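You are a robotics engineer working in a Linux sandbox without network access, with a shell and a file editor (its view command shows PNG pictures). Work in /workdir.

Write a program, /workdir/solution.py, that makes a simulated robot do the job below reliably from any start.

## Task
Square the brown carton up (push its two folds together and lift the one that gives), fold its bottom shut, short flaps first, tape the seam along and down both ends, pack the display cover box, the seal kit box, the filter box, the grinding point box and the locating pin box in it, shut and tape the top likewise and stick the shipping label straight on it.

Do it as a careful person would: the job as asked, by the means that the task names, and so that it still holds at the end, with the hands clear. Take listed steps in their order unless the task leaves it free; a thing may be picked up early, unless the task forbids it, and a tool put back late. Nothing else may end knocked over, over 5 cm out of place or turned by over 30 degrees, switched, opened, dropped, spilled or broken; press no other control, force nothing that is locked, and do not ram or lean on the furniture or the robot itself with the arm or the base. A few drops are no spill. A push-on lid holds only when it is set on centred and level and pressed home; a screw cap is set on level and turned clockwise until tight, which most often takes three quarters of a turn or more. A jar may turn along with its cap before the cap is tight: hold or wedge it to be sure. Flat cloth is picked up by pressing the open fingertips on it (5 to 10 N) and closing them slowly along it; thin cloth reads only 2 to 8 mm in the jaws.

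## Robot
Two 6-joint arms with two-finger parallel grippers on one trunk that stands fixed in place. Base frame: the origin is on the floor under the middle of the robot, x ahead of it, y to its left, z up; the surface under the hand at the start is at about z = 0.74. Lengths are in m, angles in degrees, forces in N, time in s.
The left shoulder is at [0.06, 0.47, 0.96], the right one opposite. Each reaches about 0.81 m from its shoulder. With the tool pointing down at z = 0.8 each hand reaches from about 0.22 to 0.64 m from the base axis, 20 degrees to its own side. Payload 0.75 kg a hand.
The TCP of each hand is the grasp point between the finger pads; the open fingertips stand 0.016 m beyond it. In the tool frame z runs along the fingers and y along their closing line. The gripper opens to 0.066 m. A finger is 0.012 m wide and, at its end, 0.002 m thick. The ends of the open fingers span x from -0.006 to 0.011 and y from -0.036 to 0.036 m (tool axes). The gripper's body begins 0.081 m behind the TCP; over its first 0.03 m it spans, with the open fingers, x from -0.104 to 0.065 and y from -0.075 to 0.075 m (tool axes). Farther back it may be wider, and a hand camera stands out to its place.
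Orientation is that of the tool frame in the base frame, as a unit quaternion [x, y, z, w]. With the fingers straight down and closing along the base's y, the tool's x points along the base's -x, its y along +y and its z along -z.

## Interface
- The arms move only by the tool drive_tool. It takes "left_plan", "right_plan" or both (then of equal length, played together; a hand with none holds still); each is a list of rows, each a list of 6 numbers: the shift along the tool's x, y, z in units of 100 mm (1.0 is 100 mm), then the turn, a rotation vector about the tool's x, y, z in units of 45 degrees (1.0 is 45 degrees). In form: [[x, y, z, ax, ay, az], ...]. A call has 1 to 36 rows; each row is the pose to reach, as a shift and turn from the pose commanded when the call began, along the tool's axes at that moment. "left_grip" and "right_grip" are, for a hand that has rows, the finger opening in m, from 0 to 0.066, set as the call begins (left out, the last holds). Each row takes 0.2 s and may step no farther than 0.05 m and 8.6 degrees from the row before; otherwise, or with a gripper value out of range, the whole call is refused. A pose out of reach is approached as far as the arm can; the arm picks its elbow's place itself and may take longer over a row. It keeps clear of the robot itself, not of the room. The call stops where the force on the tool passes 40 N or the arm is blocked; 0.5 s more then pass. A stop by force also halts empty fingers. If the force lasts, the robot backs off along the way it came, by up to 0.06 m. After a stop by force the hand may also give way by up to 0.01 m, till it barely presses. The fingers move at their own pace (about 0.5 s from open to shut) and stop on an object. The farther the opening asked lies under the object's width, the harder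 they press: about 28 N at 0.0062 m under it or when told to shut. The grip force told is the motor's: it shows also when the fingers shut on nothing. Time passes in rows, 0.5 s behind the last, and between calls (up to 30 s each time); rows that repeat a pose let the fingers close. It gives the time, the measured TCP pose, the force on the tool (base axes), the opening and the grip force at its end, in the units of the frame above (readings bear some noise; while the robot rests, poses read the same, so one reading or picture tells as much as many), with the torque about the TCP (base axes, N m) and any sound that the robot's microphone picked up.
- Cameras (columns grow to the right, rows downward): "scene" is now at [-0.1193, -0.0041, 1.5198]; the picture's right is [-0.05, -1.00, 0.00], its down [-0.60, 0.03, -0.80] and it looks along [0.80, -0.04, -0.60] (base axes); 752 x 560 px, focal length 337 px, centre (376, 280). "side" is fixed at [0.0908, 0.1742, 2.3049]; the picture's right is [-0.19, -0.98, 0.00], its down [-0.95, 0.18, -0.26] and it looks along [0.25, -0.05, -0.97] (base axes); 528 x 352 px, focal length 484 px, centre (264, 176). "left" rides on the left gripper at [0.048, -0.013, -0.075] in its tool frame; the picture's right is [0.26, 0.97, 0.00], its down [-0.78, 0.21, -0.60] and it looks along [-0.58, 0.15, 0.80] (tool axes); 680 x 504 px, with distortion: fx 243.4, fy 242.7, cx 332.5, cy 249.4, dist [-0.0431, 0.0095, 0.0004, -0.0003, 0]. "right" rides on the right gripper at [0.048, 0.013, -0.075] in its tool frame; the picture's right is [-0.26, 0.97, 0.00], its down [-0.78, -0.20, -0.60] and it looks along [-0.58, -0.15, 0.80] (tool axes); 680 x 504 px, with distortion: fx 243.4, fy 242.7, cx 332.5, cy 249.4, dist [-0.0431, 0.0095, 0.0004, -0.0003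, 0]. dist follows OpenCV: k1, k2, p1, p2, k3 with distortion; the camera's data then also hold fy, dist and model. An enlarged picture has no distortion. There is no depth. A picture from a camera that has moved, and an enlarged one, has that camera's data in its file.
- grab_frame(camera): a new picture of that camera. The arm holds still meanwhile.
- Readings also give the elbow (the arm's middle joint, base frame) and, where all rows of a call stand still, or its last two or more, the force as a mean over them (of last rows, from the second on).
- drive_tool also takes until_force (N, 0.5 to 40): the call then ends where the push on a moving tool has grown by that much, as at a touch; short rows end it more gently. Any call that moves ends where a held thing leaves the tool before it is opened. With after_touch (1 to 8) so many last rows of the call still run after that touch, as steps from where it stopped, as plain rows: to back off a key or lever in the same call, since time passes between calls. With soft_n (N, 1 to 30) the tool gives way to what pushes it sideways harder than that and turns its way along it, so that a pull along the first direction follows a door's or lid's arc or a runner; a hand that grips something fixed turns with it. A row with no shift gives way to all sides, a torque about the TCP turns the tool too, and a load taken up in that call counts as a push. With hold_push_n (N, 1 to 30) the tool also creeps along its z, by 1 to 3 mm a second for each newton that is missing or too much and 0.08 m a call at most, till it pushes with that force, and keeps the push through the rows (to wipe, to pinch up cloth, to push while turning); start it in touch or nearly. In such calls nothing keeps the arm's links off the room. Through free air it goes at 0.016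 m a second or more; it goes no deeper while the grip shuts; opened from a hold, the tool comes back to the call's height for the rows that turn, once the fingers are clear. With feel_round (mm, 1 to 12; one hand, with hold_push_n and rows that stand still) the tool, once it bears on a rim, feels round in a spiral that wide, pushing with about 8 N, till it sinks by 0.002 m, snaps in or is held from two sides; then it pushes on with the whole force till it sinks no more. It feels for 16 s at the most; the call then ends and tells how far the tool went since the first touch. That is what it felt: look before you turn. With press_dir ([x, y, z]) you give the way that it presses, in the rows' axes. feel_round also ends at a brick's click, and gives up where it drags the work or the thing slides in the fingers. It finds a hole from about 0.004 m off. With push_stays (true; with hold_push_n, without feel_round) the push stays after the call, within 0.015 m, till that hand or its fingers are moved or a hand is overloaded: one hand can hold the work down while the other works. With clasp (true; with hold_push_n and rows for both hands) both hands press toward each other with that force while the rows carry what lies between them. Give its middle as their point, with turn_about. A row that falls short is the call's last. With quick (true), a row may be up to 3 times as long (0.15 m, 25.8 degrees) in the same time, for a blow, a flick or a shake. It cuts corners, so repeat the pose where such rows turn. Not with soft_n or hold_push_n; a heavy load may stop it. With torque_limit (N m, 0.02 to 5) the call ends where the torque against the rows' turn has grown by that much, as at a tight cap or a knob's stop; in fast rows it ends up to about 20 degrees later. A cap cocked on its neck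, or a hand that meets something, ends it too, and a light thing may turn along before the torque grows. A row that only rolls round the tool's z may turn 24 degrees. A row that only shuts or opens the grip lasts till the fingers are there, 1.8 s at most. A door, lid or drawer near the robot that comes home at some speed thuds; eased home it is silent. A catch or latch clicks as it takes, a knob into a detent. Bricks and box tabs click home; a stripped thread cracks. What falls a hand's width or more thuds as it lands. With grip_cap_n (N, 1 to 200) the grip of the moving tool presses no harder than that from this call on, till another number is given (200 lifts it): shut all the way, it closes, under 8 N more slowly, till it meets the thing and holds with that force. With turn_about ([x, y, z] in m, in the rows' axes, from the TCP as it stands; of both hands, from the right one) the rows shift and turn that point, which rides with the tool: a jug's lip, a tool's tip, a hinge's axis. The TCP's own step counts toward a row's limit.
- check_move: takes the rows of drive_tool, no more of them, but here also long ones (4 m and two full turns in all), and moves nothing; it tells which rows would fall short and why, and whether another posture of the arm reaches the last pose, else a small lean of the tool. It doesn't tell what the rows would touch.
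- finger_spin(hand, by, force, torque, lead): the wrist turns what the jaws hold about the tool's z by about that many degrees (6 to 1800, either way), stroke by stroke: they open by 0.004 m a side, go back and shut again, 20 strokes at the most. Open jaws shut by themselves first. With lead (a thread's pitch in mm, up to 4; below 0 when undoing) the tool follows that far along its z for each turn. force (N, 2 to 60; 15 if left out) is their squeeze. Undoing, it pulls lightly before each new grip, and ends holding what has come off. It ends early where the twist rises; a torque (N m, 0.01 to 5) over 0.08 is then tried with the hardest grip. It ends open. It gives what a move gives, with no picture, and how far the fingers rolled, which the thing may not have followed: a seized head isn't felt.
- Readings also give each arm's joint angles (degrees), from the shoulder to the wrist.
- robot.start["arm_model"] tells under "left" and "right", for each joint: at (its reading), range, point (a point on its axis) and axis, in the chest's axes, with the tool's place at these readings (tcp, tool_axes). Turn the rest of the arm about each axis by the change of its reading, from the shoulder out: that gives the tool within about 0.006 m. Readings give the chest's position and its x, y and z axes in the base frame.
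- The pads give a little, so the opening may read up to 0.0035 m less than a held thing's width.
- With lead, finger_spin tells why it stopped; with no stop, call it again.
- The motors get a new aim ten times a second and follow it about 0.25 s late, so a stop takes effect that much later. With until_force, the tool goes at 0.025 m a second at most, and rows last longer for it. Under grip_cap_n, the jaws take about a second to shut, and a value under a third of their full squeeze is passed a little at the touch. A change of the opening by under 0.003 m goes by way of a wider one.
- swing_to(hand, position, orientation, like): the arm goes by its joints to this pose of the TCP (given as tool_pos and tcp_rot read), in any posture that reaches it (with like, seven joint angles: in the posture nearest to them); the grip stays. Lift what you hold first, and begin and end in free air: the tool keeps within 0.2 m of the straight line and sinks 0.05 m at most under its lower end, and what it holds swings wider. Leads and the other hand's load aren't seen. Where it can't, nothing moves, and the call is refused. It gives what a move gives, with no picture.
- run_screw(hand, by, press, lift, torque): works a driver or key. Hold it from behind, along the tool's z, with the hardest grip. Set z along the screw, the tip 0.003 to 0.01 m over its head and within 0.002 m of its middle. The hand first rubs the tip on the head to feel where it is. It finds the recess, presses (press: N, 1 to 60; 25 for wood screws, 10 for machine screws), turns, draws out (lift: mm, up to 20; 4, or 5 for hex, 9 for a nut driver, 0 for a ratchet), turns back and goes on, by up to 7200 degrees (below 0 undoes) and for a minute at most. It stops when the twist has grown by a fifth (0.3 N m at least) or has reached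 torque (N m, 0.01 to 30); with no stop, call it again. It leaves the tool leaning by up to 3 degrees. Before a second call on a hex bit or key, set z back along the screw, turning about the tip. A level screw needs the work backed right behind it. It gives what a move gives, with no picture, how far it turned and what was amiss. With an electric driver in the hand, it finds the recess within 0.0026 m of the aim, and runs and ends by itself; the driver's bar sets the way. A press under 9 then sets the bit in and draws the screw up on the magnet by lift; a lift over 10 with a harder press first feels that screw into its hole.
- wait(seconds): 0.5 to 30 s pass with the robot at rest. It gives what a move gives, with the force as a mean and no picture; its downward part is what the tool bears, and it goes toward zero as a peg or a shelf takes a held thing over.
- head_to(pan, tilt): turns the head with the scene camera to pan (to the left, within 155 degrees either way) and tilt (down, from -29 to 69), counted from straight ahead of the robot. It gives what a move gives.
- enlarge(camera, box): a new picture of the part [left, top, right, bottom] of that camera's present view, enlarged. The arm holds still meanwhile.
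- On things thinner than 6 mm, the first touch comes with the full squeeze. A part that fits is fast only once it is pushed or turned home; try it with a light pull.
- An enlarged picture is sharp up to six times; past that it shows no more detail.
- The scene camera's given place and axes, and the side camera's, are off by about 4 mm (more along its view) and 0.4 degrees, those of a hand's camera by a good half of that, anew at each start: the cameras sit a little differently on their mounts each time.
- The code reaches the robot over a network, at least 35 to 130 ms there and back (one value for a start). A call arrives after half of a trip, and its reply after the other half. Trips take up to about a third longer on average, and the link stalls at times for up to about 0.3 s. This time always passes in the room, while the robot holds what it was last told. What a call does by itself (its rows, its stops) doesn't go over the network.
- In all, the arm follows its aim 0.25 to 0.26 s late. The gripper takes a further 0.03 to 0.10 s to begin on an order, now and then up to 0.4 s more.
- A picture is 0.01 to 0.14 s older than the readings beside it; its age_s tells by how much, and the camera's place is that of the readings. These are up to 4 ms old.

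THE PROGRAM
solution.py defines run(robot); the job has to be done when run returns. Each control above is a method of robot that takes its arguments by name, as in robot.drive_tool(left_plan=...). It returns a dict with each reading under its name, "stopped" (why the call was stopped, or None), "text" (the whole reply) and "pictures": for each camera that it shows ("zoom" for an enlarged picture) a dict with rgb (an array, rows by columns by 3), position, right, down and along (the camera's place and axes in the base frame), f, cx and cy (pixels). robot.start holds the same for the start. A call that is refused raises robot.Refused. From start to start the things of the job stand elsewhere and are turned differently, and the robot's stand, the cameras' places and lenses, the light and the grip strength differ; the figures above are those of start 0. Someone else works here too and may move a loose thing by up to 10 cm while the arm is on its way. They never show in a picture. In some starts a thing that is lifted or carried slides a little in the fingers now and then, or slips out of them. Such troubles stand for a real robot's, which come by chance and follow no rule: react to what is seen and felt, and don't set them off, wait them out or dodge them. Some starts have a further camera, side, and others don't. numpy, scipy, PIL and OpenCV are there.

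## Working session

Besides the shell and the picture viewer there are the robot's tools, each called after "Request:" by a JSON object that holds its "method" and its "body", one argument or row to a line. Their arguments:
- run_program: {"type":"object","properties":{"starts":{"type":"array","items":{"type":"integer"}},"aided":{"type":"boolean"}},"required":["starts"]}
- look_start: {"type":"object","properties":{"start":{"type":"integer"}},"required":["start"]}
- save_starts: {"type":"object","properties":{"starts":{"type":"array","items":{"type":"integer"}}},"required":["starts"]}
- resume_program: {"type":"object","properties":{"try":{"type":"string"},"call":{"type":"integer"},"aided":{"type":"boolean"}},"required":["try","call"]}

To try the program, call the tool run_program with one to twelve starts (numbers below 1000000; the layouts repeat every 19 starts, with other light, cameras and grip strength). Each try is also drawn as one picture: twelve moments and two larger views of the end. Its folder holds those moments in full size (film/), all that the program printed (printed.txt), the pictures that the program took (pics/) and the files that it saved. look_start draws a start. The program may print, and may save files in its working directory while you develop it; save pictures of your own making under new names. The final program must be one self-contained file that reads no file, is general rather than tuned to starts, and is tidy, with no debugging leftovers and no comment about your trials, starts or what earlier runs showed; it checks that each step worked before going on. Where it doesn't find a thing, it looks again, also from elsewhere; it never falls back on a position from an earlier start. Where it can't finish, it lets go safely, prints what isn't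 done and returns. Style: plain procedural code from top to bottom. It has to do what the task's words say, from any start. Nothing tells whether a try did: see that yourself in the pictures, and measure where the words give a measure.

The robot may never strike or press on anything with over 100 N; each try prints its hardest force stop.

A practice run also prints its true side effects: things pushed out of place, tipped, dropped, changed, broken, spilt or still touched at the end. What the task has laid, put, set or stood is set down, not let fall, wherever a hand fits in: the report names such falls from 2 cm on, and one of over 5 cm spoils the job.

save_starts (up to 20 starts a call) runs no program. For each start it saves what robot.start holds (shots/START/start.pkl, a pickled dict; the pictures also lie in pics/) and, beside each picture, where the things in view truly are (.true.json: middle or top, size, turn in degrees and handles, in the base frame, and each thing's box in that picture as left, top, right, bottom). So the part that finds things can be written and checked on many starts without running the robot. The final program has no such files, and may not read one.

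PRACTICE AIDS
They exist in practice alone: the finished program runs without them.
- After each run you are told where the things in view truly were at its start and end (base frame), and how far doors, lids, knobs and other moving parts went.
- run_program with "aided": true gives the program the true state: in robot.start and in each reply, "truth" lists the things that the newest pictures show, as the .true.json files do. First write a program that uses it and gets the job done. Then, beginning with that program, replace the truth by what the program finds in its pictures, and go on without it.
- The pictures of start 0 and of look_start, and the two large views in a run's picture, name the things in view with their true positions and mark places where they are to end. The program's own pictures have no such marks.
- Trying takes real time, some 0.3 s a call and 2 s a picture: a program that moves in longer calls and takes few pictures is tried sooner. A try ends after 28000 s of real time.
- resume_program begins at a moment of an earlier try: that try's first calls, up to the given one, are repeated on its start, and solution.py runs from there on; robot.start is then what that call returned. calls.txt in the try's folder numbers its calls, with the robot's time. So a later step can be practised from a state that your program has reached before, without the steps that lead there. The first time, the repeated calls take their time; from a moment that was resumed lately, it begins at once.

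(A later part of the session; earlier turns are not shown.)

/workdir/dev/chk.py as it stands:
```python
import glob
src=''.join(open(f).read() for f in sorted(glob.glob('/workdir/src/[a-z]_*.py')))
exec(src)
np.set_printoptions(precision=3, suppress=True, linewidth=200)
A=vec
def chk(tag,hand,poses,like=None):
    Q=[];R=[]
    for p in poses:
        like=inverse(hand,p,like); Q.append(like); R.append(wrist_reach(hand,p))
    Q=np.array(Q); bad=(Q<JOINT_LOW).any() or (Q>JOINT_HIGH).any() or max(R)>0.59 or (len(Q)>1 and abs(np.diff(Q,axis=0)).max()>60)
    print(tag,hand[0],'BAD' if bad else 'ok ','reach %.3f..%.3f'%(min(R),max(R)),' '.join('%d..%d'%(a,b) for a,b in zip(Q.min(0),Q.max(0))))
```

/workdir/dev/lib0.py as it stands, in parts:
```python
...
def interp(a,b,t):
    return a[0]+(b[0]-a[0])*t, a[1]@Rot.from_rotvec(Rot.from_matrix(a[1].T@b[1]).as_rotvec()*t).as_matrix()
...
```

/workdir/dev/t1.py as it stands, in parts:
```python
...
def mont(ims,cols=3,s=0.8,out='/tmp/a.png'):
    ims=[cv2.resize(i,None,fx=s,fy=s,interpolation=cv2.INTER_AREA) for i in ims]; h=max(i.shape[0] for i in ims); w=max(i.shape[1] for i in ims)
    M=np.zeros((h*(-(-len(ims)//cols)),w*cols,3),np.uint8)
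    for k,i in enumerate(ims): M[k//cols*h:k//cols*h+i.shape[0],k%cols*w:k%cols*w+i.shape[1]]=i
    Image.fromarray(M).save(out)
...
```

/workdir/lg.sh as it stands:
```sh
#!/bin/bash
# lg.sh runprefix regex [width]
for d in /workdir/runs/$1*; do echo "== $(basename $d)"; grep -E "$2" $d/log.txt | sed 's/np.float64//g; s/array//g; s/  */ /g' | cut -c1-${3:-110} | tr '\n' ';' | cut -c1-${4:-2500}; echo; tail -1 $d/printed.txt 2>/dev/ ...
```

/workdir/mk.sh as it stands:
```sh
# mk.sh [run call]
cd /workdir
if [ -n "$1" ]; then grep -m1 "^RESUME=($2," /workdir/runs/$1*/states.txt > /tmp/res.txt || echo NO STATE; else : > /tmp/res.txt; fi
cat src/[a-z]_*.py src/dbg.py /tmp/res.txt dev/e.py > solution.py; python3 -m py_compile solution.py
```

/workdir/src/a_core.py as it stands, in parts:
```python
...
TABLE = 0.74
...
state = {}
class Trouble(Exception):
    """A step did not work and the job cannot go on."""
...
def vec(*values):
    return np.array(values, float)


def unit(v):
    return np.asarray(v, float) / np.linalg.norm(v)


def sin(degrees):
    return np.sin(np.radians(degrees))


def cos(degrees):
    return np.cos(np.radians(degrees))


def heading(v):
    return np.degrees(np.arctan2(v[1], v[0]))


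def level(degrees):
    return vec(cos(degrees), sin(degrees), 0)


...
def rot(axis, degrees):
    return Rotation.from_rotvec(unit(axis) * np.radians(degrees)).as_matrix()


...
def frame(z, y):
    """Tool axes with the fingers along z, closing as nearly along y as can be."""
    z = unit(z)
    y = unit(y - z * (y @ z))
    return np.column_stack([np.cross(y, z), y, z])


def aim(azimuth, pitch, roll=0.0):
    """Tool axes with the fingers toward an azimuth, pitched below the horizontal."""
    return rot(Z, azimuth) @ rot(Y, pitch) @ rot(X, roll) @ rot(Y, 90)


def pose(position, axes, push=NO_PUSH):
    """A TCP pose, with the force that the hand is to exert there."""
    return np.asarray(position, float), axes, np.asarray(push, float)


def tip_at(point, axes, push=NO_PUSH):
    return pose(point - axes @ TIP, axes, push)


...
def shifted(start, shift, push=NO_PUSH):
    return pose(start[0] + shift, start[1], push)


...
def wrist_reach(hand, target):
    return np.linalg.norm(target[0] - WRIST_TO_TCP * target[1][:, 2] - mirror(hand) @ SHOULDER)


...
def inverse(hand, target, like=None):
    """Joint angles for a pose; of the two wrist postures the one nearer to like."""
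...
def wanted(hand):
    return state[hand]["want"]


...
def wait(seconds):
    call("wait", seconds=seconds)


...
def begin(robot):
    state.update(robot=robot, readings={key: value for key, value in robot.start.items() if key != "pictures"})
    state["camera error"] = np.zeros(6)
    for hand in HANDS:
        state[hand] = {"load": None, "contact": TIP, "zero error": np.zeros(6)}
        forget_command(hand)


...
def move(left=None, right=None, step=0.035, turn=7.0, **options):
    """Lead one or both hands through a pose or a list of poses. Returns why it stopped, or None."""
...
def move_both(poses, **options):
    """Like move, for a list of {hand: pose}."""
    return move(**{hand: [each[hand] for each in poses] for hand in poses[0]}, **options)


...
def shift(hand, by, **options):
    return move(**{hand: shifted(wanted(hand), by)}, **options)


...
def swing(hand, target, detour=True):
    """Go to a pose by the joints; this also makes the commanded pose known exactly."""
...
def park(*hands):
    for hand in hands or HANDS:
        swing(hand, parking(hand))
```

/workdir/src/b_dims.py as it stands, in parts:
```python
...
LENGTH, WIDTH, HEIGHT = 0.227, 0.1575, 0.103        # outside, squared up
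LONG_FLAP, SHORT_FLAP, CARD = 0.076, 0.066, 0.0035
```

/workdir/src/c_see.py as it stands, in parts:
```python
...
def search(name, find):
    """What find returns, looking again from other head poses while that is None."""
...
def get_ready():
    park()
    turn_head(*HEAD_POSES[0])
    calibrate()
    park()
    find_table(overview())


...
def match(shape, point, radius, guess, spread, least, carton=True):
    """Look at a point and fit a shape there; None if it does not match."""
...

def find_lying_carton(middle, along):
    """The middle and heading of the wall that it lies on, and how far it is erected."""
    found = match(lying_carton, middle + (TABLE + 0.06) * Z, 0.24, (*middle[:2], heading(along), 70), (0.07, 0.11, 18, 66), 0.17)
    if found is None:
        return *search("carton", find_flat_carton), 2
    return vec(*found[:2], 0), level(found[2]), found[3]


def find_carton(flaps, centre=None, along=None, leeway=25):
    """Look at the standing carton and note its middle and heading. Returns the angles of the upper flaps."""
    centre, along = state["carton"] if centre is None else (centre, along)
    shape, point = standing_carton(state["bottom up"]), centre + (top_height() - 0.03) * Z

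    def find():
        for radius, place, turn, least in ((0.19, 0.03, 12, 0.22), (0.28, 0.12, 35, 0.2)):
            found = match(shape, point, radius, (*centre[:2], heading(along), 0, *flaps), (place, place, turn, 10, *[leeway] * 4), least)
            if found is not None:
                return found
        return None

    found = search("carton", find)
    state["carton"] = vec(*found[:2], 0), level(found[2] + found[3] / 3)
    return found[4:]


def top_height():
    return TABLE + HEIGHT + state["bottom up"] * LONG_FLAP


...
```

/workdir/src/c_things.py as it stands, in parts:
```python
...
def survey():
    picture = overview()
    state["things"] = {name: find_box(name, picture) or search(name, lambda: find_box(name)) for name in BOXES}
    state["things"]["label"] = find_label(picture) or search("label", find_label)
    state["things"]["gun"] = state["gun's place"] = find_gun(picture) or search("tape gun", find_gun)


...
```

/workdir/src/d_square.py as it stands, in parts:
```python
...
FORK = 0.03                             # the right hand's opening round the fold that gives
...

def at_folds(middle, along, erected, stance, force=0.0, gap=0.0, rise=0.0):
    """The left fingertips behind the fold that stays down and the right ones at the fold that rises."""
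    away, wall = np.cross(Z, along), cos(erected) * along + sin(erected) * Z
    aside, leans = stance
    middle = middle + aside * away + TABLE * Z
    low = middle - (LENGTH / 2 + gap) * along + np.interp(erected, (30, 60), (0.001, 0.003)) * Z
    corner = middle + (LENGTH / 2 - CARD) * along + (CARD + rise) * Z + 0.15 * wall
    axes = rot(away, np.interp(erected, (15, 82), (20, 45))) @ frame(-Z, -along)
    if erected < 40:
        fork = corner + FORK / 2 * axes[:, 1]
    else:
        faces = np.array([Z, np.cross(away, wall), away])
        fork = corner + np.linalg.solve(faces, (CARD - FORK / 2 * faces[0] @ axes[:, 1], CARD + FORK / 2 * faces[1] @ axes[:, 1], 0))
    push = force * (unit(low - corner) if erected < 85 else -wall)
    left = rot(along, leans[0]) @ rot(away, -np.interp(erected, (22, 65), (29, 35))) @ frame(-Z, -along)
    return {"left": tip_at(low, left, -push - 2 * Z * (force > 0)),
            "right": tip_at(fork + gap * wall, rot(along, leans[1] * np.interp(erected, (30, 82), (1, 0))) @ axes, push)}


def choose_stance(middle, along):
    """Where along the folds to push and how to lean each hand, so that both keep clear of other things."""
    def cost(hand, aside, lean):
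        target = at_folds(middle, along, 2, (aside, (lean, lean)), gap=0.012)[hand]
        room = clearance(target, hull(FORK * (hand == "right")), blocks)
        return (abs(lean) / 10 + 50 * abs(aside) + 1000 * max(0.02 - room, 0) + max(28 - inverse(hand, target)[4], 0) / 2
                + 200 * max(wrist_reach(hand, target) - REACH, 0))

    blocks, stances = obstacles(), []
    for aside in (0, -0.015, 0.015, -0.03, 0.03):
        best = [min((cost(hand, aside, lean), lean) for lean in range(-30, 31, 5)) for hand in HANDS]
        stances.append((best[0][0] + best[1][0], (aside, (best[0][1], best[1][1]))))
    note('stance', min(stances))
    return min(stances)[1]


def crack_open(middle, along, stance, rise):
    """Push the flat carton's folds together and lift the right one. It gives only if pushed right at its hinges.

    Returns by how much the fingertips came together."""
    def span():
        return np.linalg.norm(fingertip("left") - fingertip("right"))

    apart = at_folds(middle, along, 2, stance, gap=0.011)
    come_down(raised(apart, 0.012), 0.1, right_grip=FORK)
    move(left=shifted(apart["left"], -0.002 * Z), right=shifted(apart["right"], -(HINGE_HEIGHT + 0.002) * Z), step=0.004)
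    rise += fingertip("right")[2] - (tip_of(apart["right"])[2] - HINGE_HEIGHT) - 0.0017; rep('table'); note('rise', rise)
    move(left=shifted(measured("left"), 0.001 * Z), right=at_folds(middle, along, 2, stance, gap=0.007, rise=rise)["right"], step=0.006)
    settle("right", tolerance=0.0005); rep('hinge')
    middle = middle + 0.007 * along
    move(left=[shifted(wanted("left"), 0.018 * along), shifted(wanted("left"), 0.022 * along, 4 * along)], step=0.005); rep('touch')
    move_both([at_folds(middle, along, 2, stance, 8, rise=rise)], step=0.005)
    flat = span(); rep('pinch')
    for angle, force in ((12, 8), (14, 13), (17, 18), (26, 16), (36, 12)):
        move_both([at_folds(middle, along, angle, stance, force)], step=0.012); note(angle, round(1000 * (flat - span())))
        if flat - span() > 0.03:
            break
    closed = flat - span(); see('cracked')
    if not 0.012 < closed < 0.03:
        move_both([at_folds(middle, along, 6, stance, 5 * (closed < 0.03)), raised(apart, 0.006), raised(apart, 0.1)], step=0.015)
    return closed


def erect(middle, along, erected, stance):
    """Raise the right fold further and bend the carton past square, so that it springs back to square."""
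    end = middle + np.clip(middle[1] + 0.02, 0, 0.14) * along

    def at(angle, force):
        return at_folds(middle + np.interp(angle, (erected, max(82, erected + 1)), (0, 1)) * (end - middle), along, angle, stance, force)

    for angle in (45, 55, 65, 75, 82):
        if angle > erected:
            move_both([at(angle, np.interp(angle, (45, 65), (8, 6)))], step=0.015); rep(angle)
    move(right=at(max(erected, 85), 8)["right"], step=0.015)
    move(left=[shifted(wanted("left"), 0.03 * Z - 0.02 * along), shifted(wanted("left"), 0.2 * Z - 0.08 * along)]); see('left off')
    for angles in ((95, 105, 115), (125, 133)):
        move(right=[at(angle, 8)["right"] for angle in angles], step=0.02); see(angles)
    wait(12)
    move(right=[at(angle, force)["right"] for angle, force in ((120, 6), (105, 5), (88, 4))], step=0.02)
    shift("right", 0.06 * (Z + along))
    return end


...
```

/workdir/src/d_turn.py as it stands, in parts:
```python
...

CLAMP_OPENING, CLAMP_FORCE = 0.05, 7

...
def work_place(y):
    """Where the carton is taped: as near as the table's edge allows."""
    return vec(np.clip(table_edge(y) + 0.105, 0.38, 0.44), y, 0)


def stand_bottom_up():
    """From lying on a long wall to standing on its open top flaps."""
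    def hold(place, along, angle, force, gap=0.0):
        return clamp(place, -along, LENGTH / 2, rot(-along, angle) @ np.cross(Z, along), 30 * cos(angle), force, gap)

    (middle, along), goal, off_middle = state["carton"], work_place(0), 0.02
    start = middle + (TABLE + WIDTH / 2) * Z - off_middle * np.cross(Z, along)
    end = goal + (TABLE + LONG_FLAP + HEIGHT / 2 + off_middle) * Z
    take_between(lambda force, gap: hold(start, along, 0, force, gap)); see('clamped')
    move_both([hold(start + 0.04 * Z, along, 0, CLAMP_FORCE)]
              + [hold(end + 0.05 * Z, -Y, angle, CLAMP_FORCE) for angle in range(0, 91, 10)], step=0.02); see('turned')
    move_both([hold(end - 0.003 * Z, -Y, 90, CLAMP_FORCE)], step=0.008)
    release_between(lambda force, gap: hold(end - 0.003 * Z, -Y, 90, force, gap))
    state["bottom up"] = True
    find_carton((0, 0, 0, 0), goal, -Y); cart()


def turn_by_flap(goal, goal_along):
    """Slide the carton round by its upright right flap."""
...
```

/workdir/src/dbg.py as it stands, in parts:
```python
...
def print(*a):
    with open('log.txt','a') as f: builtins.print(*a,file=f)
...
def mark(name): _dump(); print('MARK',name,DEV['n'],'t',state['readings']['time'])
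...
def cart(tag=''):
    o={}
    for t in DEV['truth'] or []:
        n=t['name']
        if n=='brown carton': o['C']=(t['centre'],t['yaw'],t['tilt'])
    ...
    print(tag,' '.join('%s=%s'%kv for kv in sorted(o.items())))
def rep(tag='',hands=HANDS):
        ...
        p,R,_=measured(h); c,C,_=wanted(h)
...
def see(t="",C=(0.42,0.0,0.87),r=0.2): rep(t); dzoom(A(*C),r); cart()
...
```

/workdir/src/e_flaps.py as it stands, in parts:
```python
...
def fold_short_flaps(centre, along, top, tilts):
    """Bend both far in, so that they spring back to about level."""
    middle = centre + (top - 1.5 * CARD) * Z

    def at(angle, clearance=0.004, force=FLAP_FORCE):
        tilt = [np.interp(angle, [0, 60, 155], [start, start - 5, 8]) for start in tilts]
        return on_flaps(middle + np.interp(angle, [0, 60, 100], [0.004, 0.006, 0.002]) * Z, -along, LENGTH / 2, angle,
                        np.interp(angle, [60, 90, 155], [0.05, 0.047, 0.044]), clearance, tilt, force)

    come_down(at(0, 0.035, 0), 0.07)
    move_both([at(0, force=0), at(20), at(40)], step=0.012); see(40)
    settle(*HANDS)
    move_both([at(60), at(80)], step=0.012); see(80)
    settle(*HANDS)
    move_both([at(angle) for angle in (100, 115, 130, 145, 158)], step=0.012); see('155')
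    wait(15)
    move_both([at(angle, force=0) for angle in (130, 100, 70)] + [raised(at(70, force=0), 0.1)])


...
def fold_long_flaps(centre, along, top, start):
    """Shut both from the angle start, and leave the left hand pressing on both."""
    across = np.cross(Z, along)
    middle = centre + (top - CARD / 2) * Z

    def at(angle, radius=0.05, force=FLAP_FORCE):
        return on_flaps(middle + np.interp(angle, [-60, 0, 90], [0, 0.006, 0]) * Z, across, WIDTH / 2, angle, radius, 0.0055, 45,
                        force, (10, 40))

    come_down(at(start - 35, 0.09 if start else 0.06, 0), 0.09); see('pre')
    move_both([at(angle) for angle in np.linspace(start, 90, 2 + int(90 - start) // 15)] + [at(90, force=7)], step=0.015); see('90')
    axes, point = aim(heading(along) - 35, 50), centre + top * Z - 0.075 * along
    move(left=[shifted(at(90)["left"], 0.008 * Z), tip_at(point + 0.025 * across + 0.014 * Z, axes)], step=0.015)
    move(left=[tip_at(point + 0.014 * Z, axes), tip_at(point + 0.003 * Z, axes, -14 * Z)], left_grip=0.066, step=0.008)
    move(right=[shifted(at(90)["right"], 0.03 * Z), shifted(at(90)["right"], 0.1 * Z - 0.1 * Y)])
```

```bash
cd /workdir; ./lg.sh 058 "^(ERR|MARK|STOP|rise|match|[0-9]+ -?[0-9]+$| ?C=|  SHORT)" 110
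```

```text
== 058_start11
match [-0.0023 0.0014 0. 0. 0. 3.7714] 0.485;ERR disp[ 2. -2.] seal[-0. -5.] filt[ 2. -4.] grin[ 3. -2.] loca[-9. -4.] labe[ 0. -5.] gun[-5. 1.];MARK surveyed 63 t 61.4;match [ 0.3893 0.1247 -109.7244] 0.206;rise 0.0006096179075599022;12 0;14 0;17 3;26 7;36 13; C=([0.387, 0.123, 0.742], -109.0, 0) Fbf=0.0 bbf=0.0 bw=143.8 lbf=0.0 ltf=0.0 lw=36.3 rbf=-0.0 rw=36.2; C=([0.353, 0.003, 0.742], -109.0, 0) bbf=0.0 btf=0.0 bw=97.8 lbf=0.0 lw=82.2 rbf=-0.0 rtf=-0.0 rw=82.2; C=([0.353, 0.003, 0.742], -109.0, 0) bbf=0.0 btf=0.0 bw=70.6 lbf=0.0 lw=109.4 rbf=-0.0 rtf=-0.0 rw=109.4;STOP 90 drive_tool stopped in row 3 (right hand): the force on the tool passed its limit at 40 N (the readings; SHORT 90 ['stopped in row 3 (right hand): the force on the tool passed its limit at 40 N (the readings are fr; C=([0.339, -0.033, 0.742], -108.0, 0) Fbf=0.4 Ftf=0.0 bbf=0.0 btf=0.0 bw=45.0 rbf=-0.0 rtf=-0.0 rw=135.0;match [ 0.3514 0.0002 -108.3498 70.0429] 0.295; C=([0.331, -0.048, 0.742], -107.0, 0) rtf=-0.0;MARK squared 97 t 114.0; C=([0.345, -0.014, 0.742], -108.0, 0) bbf=0.0 bw=75.9 lbf=-0.0 ltf=-0.0 lw=104.1 rbf=-0.0 rtf=-0.0 rw=104.1; C=([0.307, 0.002, 0.921], -89.0, 89) bbf=0.0 bw=90.4 lbf=-0.0 ltf=-0.0 lw=89.6 rbf=-0.0 rtf=-0.0 rw=89.6;match [ 0.3812 -0. -89.1161 -2.0512 0.7897 1.1238 0.3361 -0.6134] 0.293; C=([0.308, 0.003, 0.866], -89.0, 90) Fbf=0.4 bbf=0.0 lbf=-0.0 ltf=-0.0 lw=89.0 rbf=-0.0 rtf=-0.0 rw=89.0;MARK stood 109 t 135.1;

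== 058_start2
match [-0.003 0.0016 0. 0. 0. 4.6507] 0.499;ERR disp[ 5. -1.] seal[ 7. -2.] filt[ 6. -1.] grin[ 6. -0.] loca[ 5. -4.] labe[ 7. -0.] gun[8. 1.];MARK surveyed 63 t 59.9;match [ 0.4727 0.122 -90.1142] 0.235;rise 0.0008509181449681063;12 -1;14 2;17 3;26 8;36 14; C=([0.463, 0.117, 0.742], -89.0, 0) bbf=0.0 btf=0.0 bw=143.3 lbf=0.0 ltf=0.0 lw=36.8 rbf=-0.0 rw=36.7;STOP 82 drive_tool stopped in row 2 (left hand): the force on the tool passed its limit at 40 N (the readings ; SHORT 82 ['stopped in row 2 (left hand): the force on the tool passed its limit at 40 N (the readings are fro; C=([0.469, -0.009, 0.742], -90.0, 0) bbf=0.0 btf=0.0 bw=94.1 lbf=0.0 lw=85.9 rbf=-0.0 rtf=-0.0 rw=85.9; C=([0.469, -0.009, 0.742], -90.0, 0) bbf=0.0 btf=0.0 bw=67.9 lbf=0.0 lw=112.1 rbf=-0.0 rtf=-0.0 rw=112.1; C=([0.471, -0.042, 0.742], -89.0, 0) Fbf=0.5 Ftf=0.2 bbf=0.0 btf=0.0 bw=45.0 rbf=-0.0 rtf=-0.0 rw=135.0;match [ 0.4694 -0.0644 -87.0588 92.4182] 0.314; C=([0.464, -0.061, 0.742], -87.0, 0) rbf=-0.0;MARK squared 98 t 111.7; C=([0.466, -0.06, 0.742], -87.0, 0) bw=91.1 lbf=-0.0 ltf=-0.0 lw=89.0 rbf=-0.0 rtf=-0.0 rw=89.0; C=([0.306, 0.002, 0.916], -89.0, 88) bbf=0.0 bw=91.1 lbf=-0.0 ltf=-0.0 lw=88.9 rbf=-0.0 rtf=-0.0 rw=88.9;match [ 0.3884 -0.0001 -89.691 -1.3423 -0.3384 0.7358 3.4601 -1.1083] 0.343; C=([0.307, 0.002, 0.866], -89.0, 90) Fbf=0.5 bbf=0.0 lbf=-0.0 ltf=-0.0 lw=88.9 rbf=-0.0 rtf=-0.0 rw=88.9;MARK stood 109 t 131.0;

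== 058_start5
match [-0.0034 0.0014 0. 0. 0. 2.3687] 0.473;ERR disp[5. 2.] seal[7. 2.] filt[5. 2.] grin[7. 2.] loca[1. 3.] labe[7. 2.] gun[7. 4.];MARK surveyed 64 t 61.7;match [ 0.4012 0.078 -81.7922] 0.252;rise -0.00208624509827212;12 0;14 2;17 4;26 9;36 16; C=([0.396, 0.068, 0.742], -81.0, 0) Ftf=0.0 bbf=0.0 btf=0.0 bw=141.5 lbf=0.0 ltf=0.0 lw=38.5 rbf=-0.0;STOP 83 drive_tool stopped in row 2 (left hand): the force on the tool passed its limit at 40 N (the readings ; SHORT 83 ['stopped in row 2 (left hand): the force on the tool passed its limit at 40 N (the readings are fro; C=([0.412, -0.02, 0.742], -83.0, 0) bbf=0.0 btf=0.0 bw=94.3 ltf=0.0 lw=85.7 rbf=-0.0 rtf=-0.0 rw=85.7; C=([0.412, -0.02, 0.742], -83.0, 0) bbf=0.0 btf=0.0 bw=66.0 ltf=0.0 lw=114.0 rbf=-0.0 rtf=-0.0 rw=114.0; C=([0.422, -0.049, 0.742], -85.0, 0) Fbf=0.0 Ftf=0.2 bbf=0.0 btf=0.0 bw=45.0 rbf=-0.0 rtf=-0.0 rw=135.0;match [ 0.4217 -0.0616 -84.6498 92.087 ] 0.304; C=([0.418, -0.063, 0.742], -85.0, 0) rbf=-0.0 rw=92.3;MARK squared 99 t 114.3; C=([0.419, -0.063, 0.742], -85.0, 0) bbf=0.0 bw=90.5 lbf=-0.0 ltf=-0.0 lw=89.5 rbf=-0.0 rtf=-0.0 rw=89.5; C=([0.292, -0.002, 0.983], -90.0, 130) bbf=0.0 bw=90.2 lbf=-0.0 ltf=-0.0 lw=89.8 rbf=-0.0 rtf=-0.0 rw=89.8;match [ 0.3714 0.03 -98.4306 -0.7281 1.8757 23.5267 -6.6791 11.2065] 0.159;match [ 0.3685 0.0319 -97.6907 -1.5976 0.995 24.8596 -9.2457 13.4942] 0.168;match [ 0.358 0.023 -90.3314 -3.1152 12.4131 15.469 -16.6698 10.98 ] 0.111;match [ 0.3717 0.0351 -98.3493 -2.0682 2.2579 -12.6195 -4.3077 9.5405] 0.144;match [ 0.3716 0.0275 -98.2011 0.8849 0.4365 24.9763 -3.7954 9.6967] 0.167;match [ 0.3824 0.0265 -96.8217 -1.1326 -0.0256 -5.1211 3.7282 0.3484] 0.121;

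<run_path>.Trouble: the carton is not to be seen
== 058_start9
match [-0.0023 0.0014 0. 0. 0. 3.7927] 0.495;ERR disp[-0. -0.] seal[-1. -0.] filt[-0. 0.] grin[-0. -0.] loca[-0. -0.] labe[-1. 0.] gun[3. 5.];MARK surveyed 63 t 63.0;match [ 0.3672 0.1242 -89.9281] 0.232;rise -0.0013834418691306067;12 -1;14 0;17 3;26 9;36 14; C=([0.363, 0.115, 0.743], -89.0, 1) Fbf=0.0 bbf=0.0 btf=0.0 bw=141.8 lbf=0.0 ltf=0.0 lw=38.2 rbf=-0.0;STOP 82 drive_tool stopped in row 2 (left hand): the force on the tool passed its limit at 40 N (the readings ; SHORT 82 ['stopped in row 2 (left hand): the force on the tool passed its limit at 40 N (the readings are fro; C=([0.368, -0.014, 0.742], -88.0, 0) bbf=0.1 btf=0.1 bw=93.4 lbf=1.2 lw=86.6 rbf=-0.0 rtf=-0.0 rw=86.6; C=([0.368, -0.015, 0.742], -88.0, 0) bbf=0.1 btf=0.1 bw=65.4 lbf=1.2 lw=114.6 rbf=-0.0 rtf=-0.0 rw=114.6; C=([0.376, -0.041, 0.742], -88.0, 0) Fbf=0.1 Ftf=0.0 bbf=0.1 btf=0.1 bw=45.0 rbf=-0.0 rtf=-0.0 rw=135.0;match [ 0.3669 -0.0639 -88.2308 92.7198] 0.268; C=([0.367, -0.063, 0.742], -88.0, 0) rbf=-0.0 rw=92.3;MARK squared 98 t 119.1; C=([0.368, -0.063, 0.742], -88.0, 0) bw=90.5 lbf=1.2 ltf=-0.0 lw=89.5 rbf=-0.0 rtf=-0.0 rw=89.5; C=([0.307, 0.0, 0.919], -90.0, 91) bbf=0.1 bw=90.8 lbf=1.2 ltf=-0.0 lw=89.2 rbf=-0.0 rtf=-0.0 rw=89.2;match [ 0.3789 0.0002 -89.9194 -0.7246 0.3652 1.9341 1.3701 0.2643] 0.305; C=([0.305, 0.0, 0.866], -90.0, 90) Fbf=0.3 bbf=0.1 lbf=1.2 ltf=-0.0 lw=89.7 rbf=-0.0 rtf=-0.0 rw=89.7;MARK stood 110 t 140.0;
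```

```bash
cd /workdir && grep -E "^(45|55|65|75|82|STOP|left off|clamped|turned|cracked)" runs/058_start5/log.txt | cut -c1-140; grep -E "^(\(|STOP|left off)" runs/058_start11/log.txt | cut -c1-140; sed -n '80,84p;100,112p' runs/058_start5/calls.txt | cut -c1-110; ls runs/058_start5/pics | tail -22 | tr '\n' ' '; ls runs/058_start11/s0*
```

```text
cracked l tip [0.387 0.18  0.743] err [ 1. -3.  2.] rot [-0.1 -0.7 -0.3] F [ 0.  8. -1.] w 0.0 q [ 27.  35. 111.  57.  37. -11.]
cracked r tip [ 0.434 -0.141  0.842] err [0. 3. 3.] rot [ 0.2 -0.5  0.3] F [  0. -11.   3.] w 0.0314 q [30. 30. 92. 34. 52.  2.]
45 l tip [0.389 0.178 0.742] err [ 0. 12.  0.] rot [0.5 0.2 0.4] F [-15.  25.  17.] w 0.0 q [ 27.  35. 111.  58.  37. -11.]
45 r tip [ 0.434 -0.139  0.849] err [1. 2. 4.] rot [-0.3 -0.5  0.3] F [ 7. -5.  3.] w 0.031 q [29. 29. 93. 37. 52. -1.]
STOP 83 drive_tool stopped in row 2 (left hand): the force on the tool passed its limit at 40 N (the readings are from after the stop); the 
55 l tip [0.396 0.17  0.742] err [0. 0. 0.] rot [0. 0. 0.] F [ 3. -3.  0.] w 0.0 q [ 27.  36. 109.  59.  37.  -9.]
55 r tip [ 0.434 -0.142  0.859] err [0. 0. 0.] rot [0. 0. 0.] F [-3. -4.  2.] w 0.0304 q [28. 28. 94. 40. 53. -4.]
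65 l tip [0.401 0.131 0.749] err [7. 4. 6.] rot [-0.1 -1.1  0.3] F [-7. 11.  3.] w 0.0 q [ 31.  38. 105.  62.  37.  -9.]
65 r tip [ 0.437 -0.135  0.891] err [ 4.  8. 18.] rot [ 1.5 -1.5 -0.5] F [ 5. -2.  6.] w 0.0298 q [27. 25. 94. 47. 55. -8.]
75 l tip [0.402 0.108 0.75 ] err [5. 1. 7.] rot [-0.4 -1.   0.1] F [-7. 10.  2.] w 0.0 q [ 33.  39. 102.  61.  36.  -6.]
75 r tip [ 0.434 -0.129  0.901] err [ 1. 12. 20.] rot [ 1.5 -1.7 -0. ] F [5. 0. 6.] w 0.0294 q [ 26.  25.  95.  52.  56. -12.]
82 l tip [0.405 0.094 0.751] err [6. 1. 8.] rot [-0.4 -1.1  0.4] F [-6. 11.  1.] w 0.0 q [35. 40. 99. 60. 36. -3.]
82 r tip [ 0.432 -0.127  0.904] err [-1. 12. 19.] rot [ 1.5 -1.6  0.1] F [ 1. -2. 10.] w 0.0294 q [ 26.  25.  96.  55.  56. -15.]
left off l tip [0.388 0.175 0.948] err [0. 2. 5.] rot [-0.5 -1.2  0.1] F [-1.  0. -5.] w 0.0 q [ 26.   9. 105.  41.  57.  17.]
left off r tip [ 0.434 -0.128  0.904] err [ 2.  4. 18.] rot [ 1.5 -0.6 -0.9] F [-5. -5. 18.] w 0.0282 q [ 25.  25.  96.  55.  56. -14.]
clamped l tip [0.393 0.053 0.819] err [2. 1. 0.] rot [0.  0.1 0.2] F [-3. 10.  0.] w 0.0499 q [  37.   34.  110.  106.   42. -140.]
clamped r tip [ 0.415 -0.18   0.818] err [ 2. -2. -1.] rot [ 0.1 -0.  -0.1] F [ -3. -12.   1.] w 0.0502 q [  16.   34.  112.   80.   60. -14
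turned l tip [0.381 0.113 0.938] err [ 1. -1.  0.] rot [-0.3 -0.1 -0.4] F [ 6.  5. -6.] w 0.0499 q [ 23.  29. 119. 110.  78. -61.]
turned r tip [ 0.382 -0.113  0.937] err [ 2.  1. -0.] rot [ 0.  -0.2  0. ] F [ 4. -5. -6.] w 0.0499 q [ 23.  29. 119. 110.  78. -61.]
left off l tip [0.377 0.181 0.942] err [-0.  0. -1.] rot [-0.3  0.1  0.4] F [ 0.  0. -4.] w 0.0 q [ 27.   1. 122.  57.  38. -43.]
left off r tip [ 0.279 -0.103  0.904] err [ 5.  6. 18.] rot [ 2.3 -1.1 -0.1] F [-5. -9. 17.] w 0.0275 q [ 52.   0. 134.  93.  13. -16.]
(95, 105, 115) l tip [0.377 0.181 0.943] err [-0.  1.  0.] rot [-0.1 -0.2 -0. ] F [-0.  1. -4.] w 0.0 q [ 27.   0. 122.  57.  38. -43.]
(95, 105, 115) r tip [ 0.302 -0.037  0.897] err [ 5.  9. 24.] rot [ 3.1 -1.2 -0.3] F [-1. -2. 18.] w 0.0261 q [ 56.  11. 121.  88.  10.  -8.
STOP 90 drive_tool stopped in row 3 (right hand): the force on the tool passed its limit at 40 N (the readings are from after the stop); the
(125, 133) l tip [0.377 0.182 0.944] err [0. 1. 1.] rot [-0.1 -0.2 -0. ] F [ 0.  1. -0.] w 0.0 q [ 27.   0. 122.  57.  38. -43.]
(125, 133) r tip [ 0.308 -0.018  0.865] err [0. 0. 0.] rot [0. 0. 0.] F [1. 1. 2.] w 0.0296 q [ 57.  18. 117. 100.  10. -20.]
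80 83.4 s drive_tool
81 83.5 s enlarge
82 84.5 s drive_tool
83 85.6 s drive_tool
84 86.8 s drive_tool
100 117.5 s swing_to
101 119.7 s swing_to
102 120.9 s drive_tool
103 122.8 s drive_tool
104 122.8 s enlarge
105 128.7 s drive_tool
106 128.8 s enlarge
107 130.8 s drive_tool
108 132.4 s drive_tool
109 134.1 s drive_tool
110 134.2 s enlarge
111 134.8 s enlarge
112 136.6 s head_to
121_zoom.json 121_zoom.png 124_zoom.json 124_zoom.png 128_zoom.json 128_zoom.png 129_zoom.json 129_zoom.png 132_scene.json 132_scene.png 133_zoom.json 133_zoom.png 134_zoom.json 134_zoom.png 136_scene.json 136_scene.png 137_zoom.json 137_zoom.png 138_zoom.json 138_zoom.png 140_scene.json 140_scene.png runs/058_start11/s0055.jpg
runs/058_start11/s0056.jpg
runs/058_start11/s0057.jpg
runs/058_start11/s0058.jpg
runs/058_start11/s0059.jpg
runs/058_start11/s0060.jpg
runs/058_start11/s0061.jpg
runs/058_start11/s0062.jpg
runs/058_start11/s0065.jpg
runs/058_start11/s0097.jpg
runs/058_start11/s0109.jpg
```

```bash
cd /workdir && python3 - <<'E'
exec(open('/workdir/dev/t1.py').read())
r=lambda f: cv2.imread(f)[:,:,::-1]
F=sorted(glob.glob('runs/058_start5/film/*'))
print(F)
mont([r('runs/058_start5/pics/121_zoom.png'),r('runs/058_start5/pics/124_zoom.png'),r('runs/058_start11/s0097.jpg'),r('runs/058_start9/s0098.jpg'),r('runs/058_start9/s0110.jpg'),r('runs/058_start11/s0109.jpg')],3,0.6)
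E
```

```text
['runs/058_start5/film/00_0s.png', 'runs/058_start5/film/01_11s.png', 'runs/058_start5/film/02_29s.png', 'runs/058_start5/film/03_45s.png', 'runs/058_start5/film/04_62s.png', 'runs/058_start5/film/05_62s.png', 'runs/058_start5/film/06_77s.png', 'runs/058_start5/film/07_89s.png', 'runs/058_start5/film/08_114s.png', 'runs/058_start5/film/09_129s.png', 'runs/058_start5/film/10_140s.png', 'runs/058_start5/film/11_142s.png']
```

View /tmp/a.png

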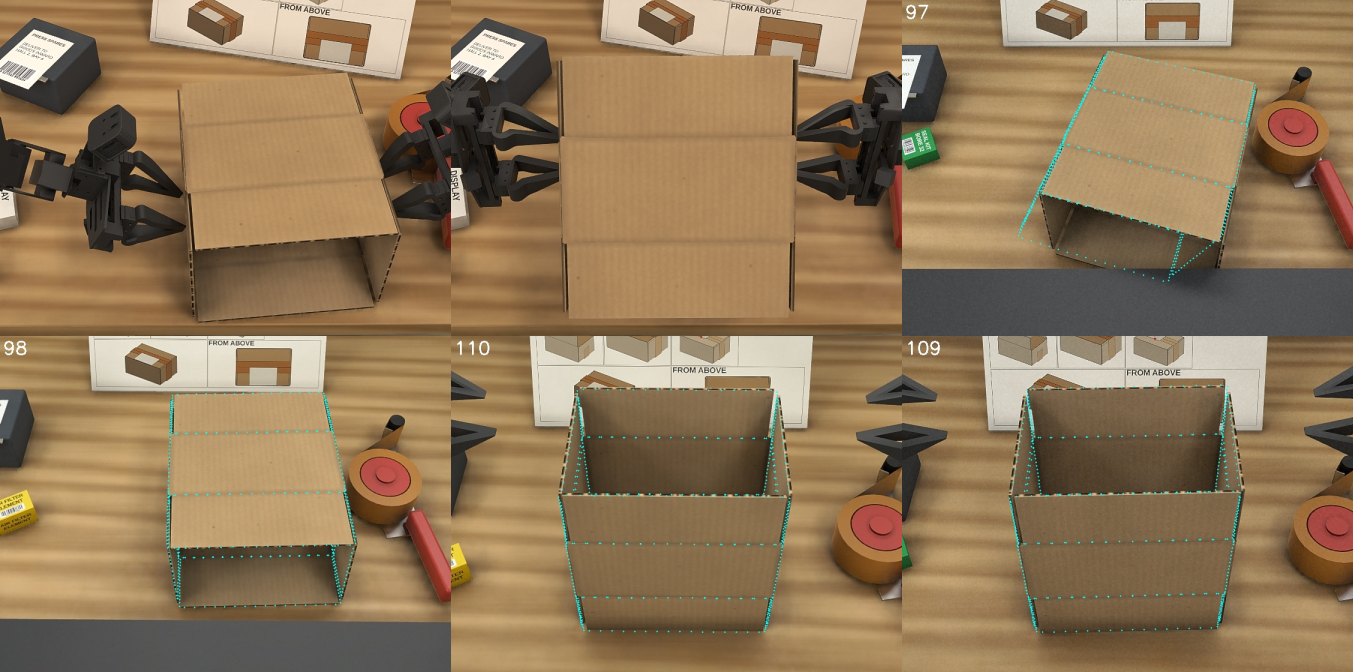

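```bash
cd /workdir && python3 - <<'E'
s=open('src/d_square.py').read()
a=s.index('def at_folds('); b=s.index('def choose_stance(')
s=s[:a]+'''def at_folds(middle, along, erected, stance, force=0.0, gap=0.0, rise=0.0):
    """The left fingertips at the fold that stays down and the right hand's outer one at the fold that rises."""
    away, wall = np.cross(Z, along), cos(erected) * along + sin(erected) * Z
    aside, leans = stance
    middle = middle + aside * away + TABLE * Z
    low = middle - (LENGTH / 2 + gap) * along + np.interp(erected, (17, 36, 60), (0.001, 0.004, 0.006)) * Z
    corner = middle + (LENGTH / 2 - CARD) * along + (CARD + rise) * Z + (0.15 + gap) * wall
    push = force * (unit(low - corner) if erected < 85 else -wall)
    left, right = (rot(along, lean * np.interp(erected, (45, 82), (1, 0))) @ rot(away, np.interp(erected, (20, 82), tilts)) @ frame(-Z, -along)
                   for lean, tilts in zip(leans, ((-29, -35), (20, 30))))
    return {"left": tip_at(low, left, -push - np.interp(erected, (17, 26), (2, 0)) * Z * (force > 0)),
            "right": tip_at(corner + FORK / 2 * right[:, 1], right, push)}


'''+s[b:]
a=s.index('def erect(')
s=s[:a]+'''def erect(middle, along, stance):
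    """Raise the right fold further and bend the carton past square, so that it springs back to square."""
    end = work_place(-0.005)

    def at(angle, force):
        share = np.interp(angle, (36, 82), (0, 1))
        return at_folds(middle + share * (end - middle), unit(along + share ** 2 * (-Y - along)), angle, stance, force)

    move_both([at(angle, force) for angle, force in ((45, 8), (55, 7), (65, 6), (75, 6), (82, 6))], step=0.015); rep(82)
    move(right=at(85, 6)["right"], step=0.015)
    move(left=[shifted(wanted("left"), vec(0, 0.02, 0.03)), shifted(wanted("left"), vec(0, 0.1, 0.2))])
    move(right=[at(angle, 6)["right"] for angle in (95, 105, 115, 125, 133)], step=0.015); see(133)
    wait(12)
    move(right=[at(angle, force)["right"] for angle, force in ((120, 4), (105, 3), (88, 2))], step=0.02); see(88)
    shift("right", 0.08 * (Z - Y))
    return end - 0.03 * Y


def square_up():
    rise = 0.0
    for _ in range(6):
        middle, along = search("carton", find_flat_carton)
        stance = choose_stance(middle, along)
        closed = crack_open(middle, along, stance, rise)
        if 0.01 < closed < 0.03:
            break
        rise += 0.0013 if closed < 0.03 else -0.002
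        park()
    else:
        raise Trouble("the carton does not open")
    middle, along, erected = find_lying_carton(erect(middle + 0.007 * along, along, stance), -Y); cart()
    state["carton"] = middle, along
'''
s=s.replace('0.012 < closed','0.01 < closed').replace("; see('cracked')","")
open('src/d_square.py','w').write(s)
s=open('src/c_see.py').read()
a=s.index('def find_lying_carton('); b=s.index('def find_carton(')
s=s[:a]+'''def find_lying_carton(middle, along):
    """The middle and heading of the wall that it lies on, and how far it is erected; or None."""
    for erected, spread, least in ((92, (0.03, 0.045, 10, 9), 0.24), (70, (0.07, 0.11, 18, 60), 0.2)):
        found = match(lying_carton, middle + (TABLE + 0.06) * Z, 0.24, (*middle[:2], heading(along), erected), spread, least)
        if found is not None:
            return vec(*found[:2], 0), level(found[2]), found[3]
    return None


'''+s[b:]
open('src/c_see.py','w').write(s)
s=open('src/d_turn.py').read()
s=s.replace('CLAMP_OPENING, CLAMP_FORCE = 0.05, 7','CLAMP_OPENING, CLAMP_FORCE = 0.03, 10').replace('work_place(0), 0.02','work_place(0), 0.005')
open('src/d_turn.py','w').write(s)
E
cat > /tmp/c.py <<'E'
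exec(open('/workdir/dev/chk.py').read())
for x in (0.38,0.44):
  for aside in (-0.03,0.03):
    P=[at_folds(vec(x,-0.005,0),-Y,a,(aside,(0,0))) for a in (82,95,115,133)]
    chk('erect %.2f'%x,'right',[p['right'] for p in P]); chk('','left',[P[0]['left']])
E
python3 /tmp/c.py
```

```text
erect 0.38 r ok  reach 0.400..0.475 39..50 12..30 87..108 28..33 41..44 17..32
 l ok  reach 0.381..0.381 38..38 34..34 113..113 72..72 27..27 -26..-26
erect 0.38 r ok  reach 0.446..0.515 33..45 20..37 74..96 27..32 48..50 15..30
 l ok  reach 0.429..0.429 33..33 39..39 101..101 60..60 33..33 -16..-16
erect 0.44 r ok  reach 0.446..0.515 33..45 20..37 74..96 27..32 48..50 15..30
 l ok  reach 0.429..0.429 33..33 39..39 101..101 60..60 33..33 -16..-16
erect 0.44 r ok  reach 0.495..0.558 29..41 29..47 57..81 26..30 57..58 15..30
 l ok  reach 0.480..0.480 29..29 46..46 86..86 50..50 40..40 -7..-7
```

```bash
cd /workdir && cat > /tmp/c.py <<'E'
exec(open('/workdir/dev/chk.py').read())
al=level(-25)
for x in (0.38,0.44):
  for top,y in ((0.919,-0.03),(0.843,0.01)):
    o=''
    for az,p in ((-35,50),(-35,35),(-35,65),(-50,50),(-50,35),(-20,50),(-20,65),(-60,40)):
        t=tip_at(vec(x,y,top)-0.075*al,aim(-25+az,p)); q=inverse('left',t); o+=' (%d,%d):%d/%d/%.2f'%(az,p,q[3],q[4],wrist_reach('left',t))
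    print(x,top,o)
E
python3 /tmp/c.py
sed -i "s/; see(40)//; s/; see(80)//; s/; see('pre')//" src/e_flaps.py
cat > dev/e.py <<'E'
def run(robot):
    begin(robot); get_ready(); survey(); mark('surveyed')
    square_up(); mark('squared')
    stand_bottom_up(); mark('stood')
    fold_short_flaps(*state['carton'],top_height(),(45,45)); find_carton((85,85,0,0)); cart(); mark('short')
    swing('left',pose(A(0.36,0.35,1.05),frame(-Z,Y)))
    turn_by_flap(work_place(-0.03),level(-25)); find_carton((85,85,0,0)); cart(); mark('yawed')
    fold_long_flaps(*state['carton'],top_height(),0); see('held'); mark('held')
E
./mk.sh
```

```text
0.38 0.919  (-35,50):-4/20/0.42 (-35,35):-155/5/0.37 (-35,65):-1/45/0.47 (-50,50):27/25/0.42 (-50,35):98/16/0.38 (-20,50):-32/27/0.42 (-20,65):-11/47/0.48 (-60,40):68/26/0.40
0.38 0.843  (-35,50):5/4/0.37 (-35,35):178/21/0.32 (-35,65):0/29/0.42 (-50,50):62/15/0.37 (-50,35):132/26/0.33 (-20,50):-62/14/0.37 (-20,65):-14/31/0.42 (-60,40):97/27/0.36
0.44 0.919  (-35,50):7/23/0.45 (-35,35):111/4/0.40 (-35,65):2/48/0.50 (-50,50):31/30/0.46 (-50,35):83/21/0.41 (-20,50):-21/26/0.45 (-20,65):-7/49/0.50 (-60,40):62/32/0.44
0.44 0.843  (-35,50):32/9/0.40 (-35,35):156/18/0.36 (-35,65):5/33/0.45 (-50,50):55/21/0.41 (-50,35):114/27/0.37 (-20,50):-41/11/0.40 (-20,65):-8/33/0.45 (-60,40):84/31/0.40
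```

```bash
cd /workdir && sed -i "s/aim(heading(along) - 35, 50)/aim(heading(along) - 35, 63)/" src/e_flaps.py && ./mk.sh
```

```text
(no output)
```

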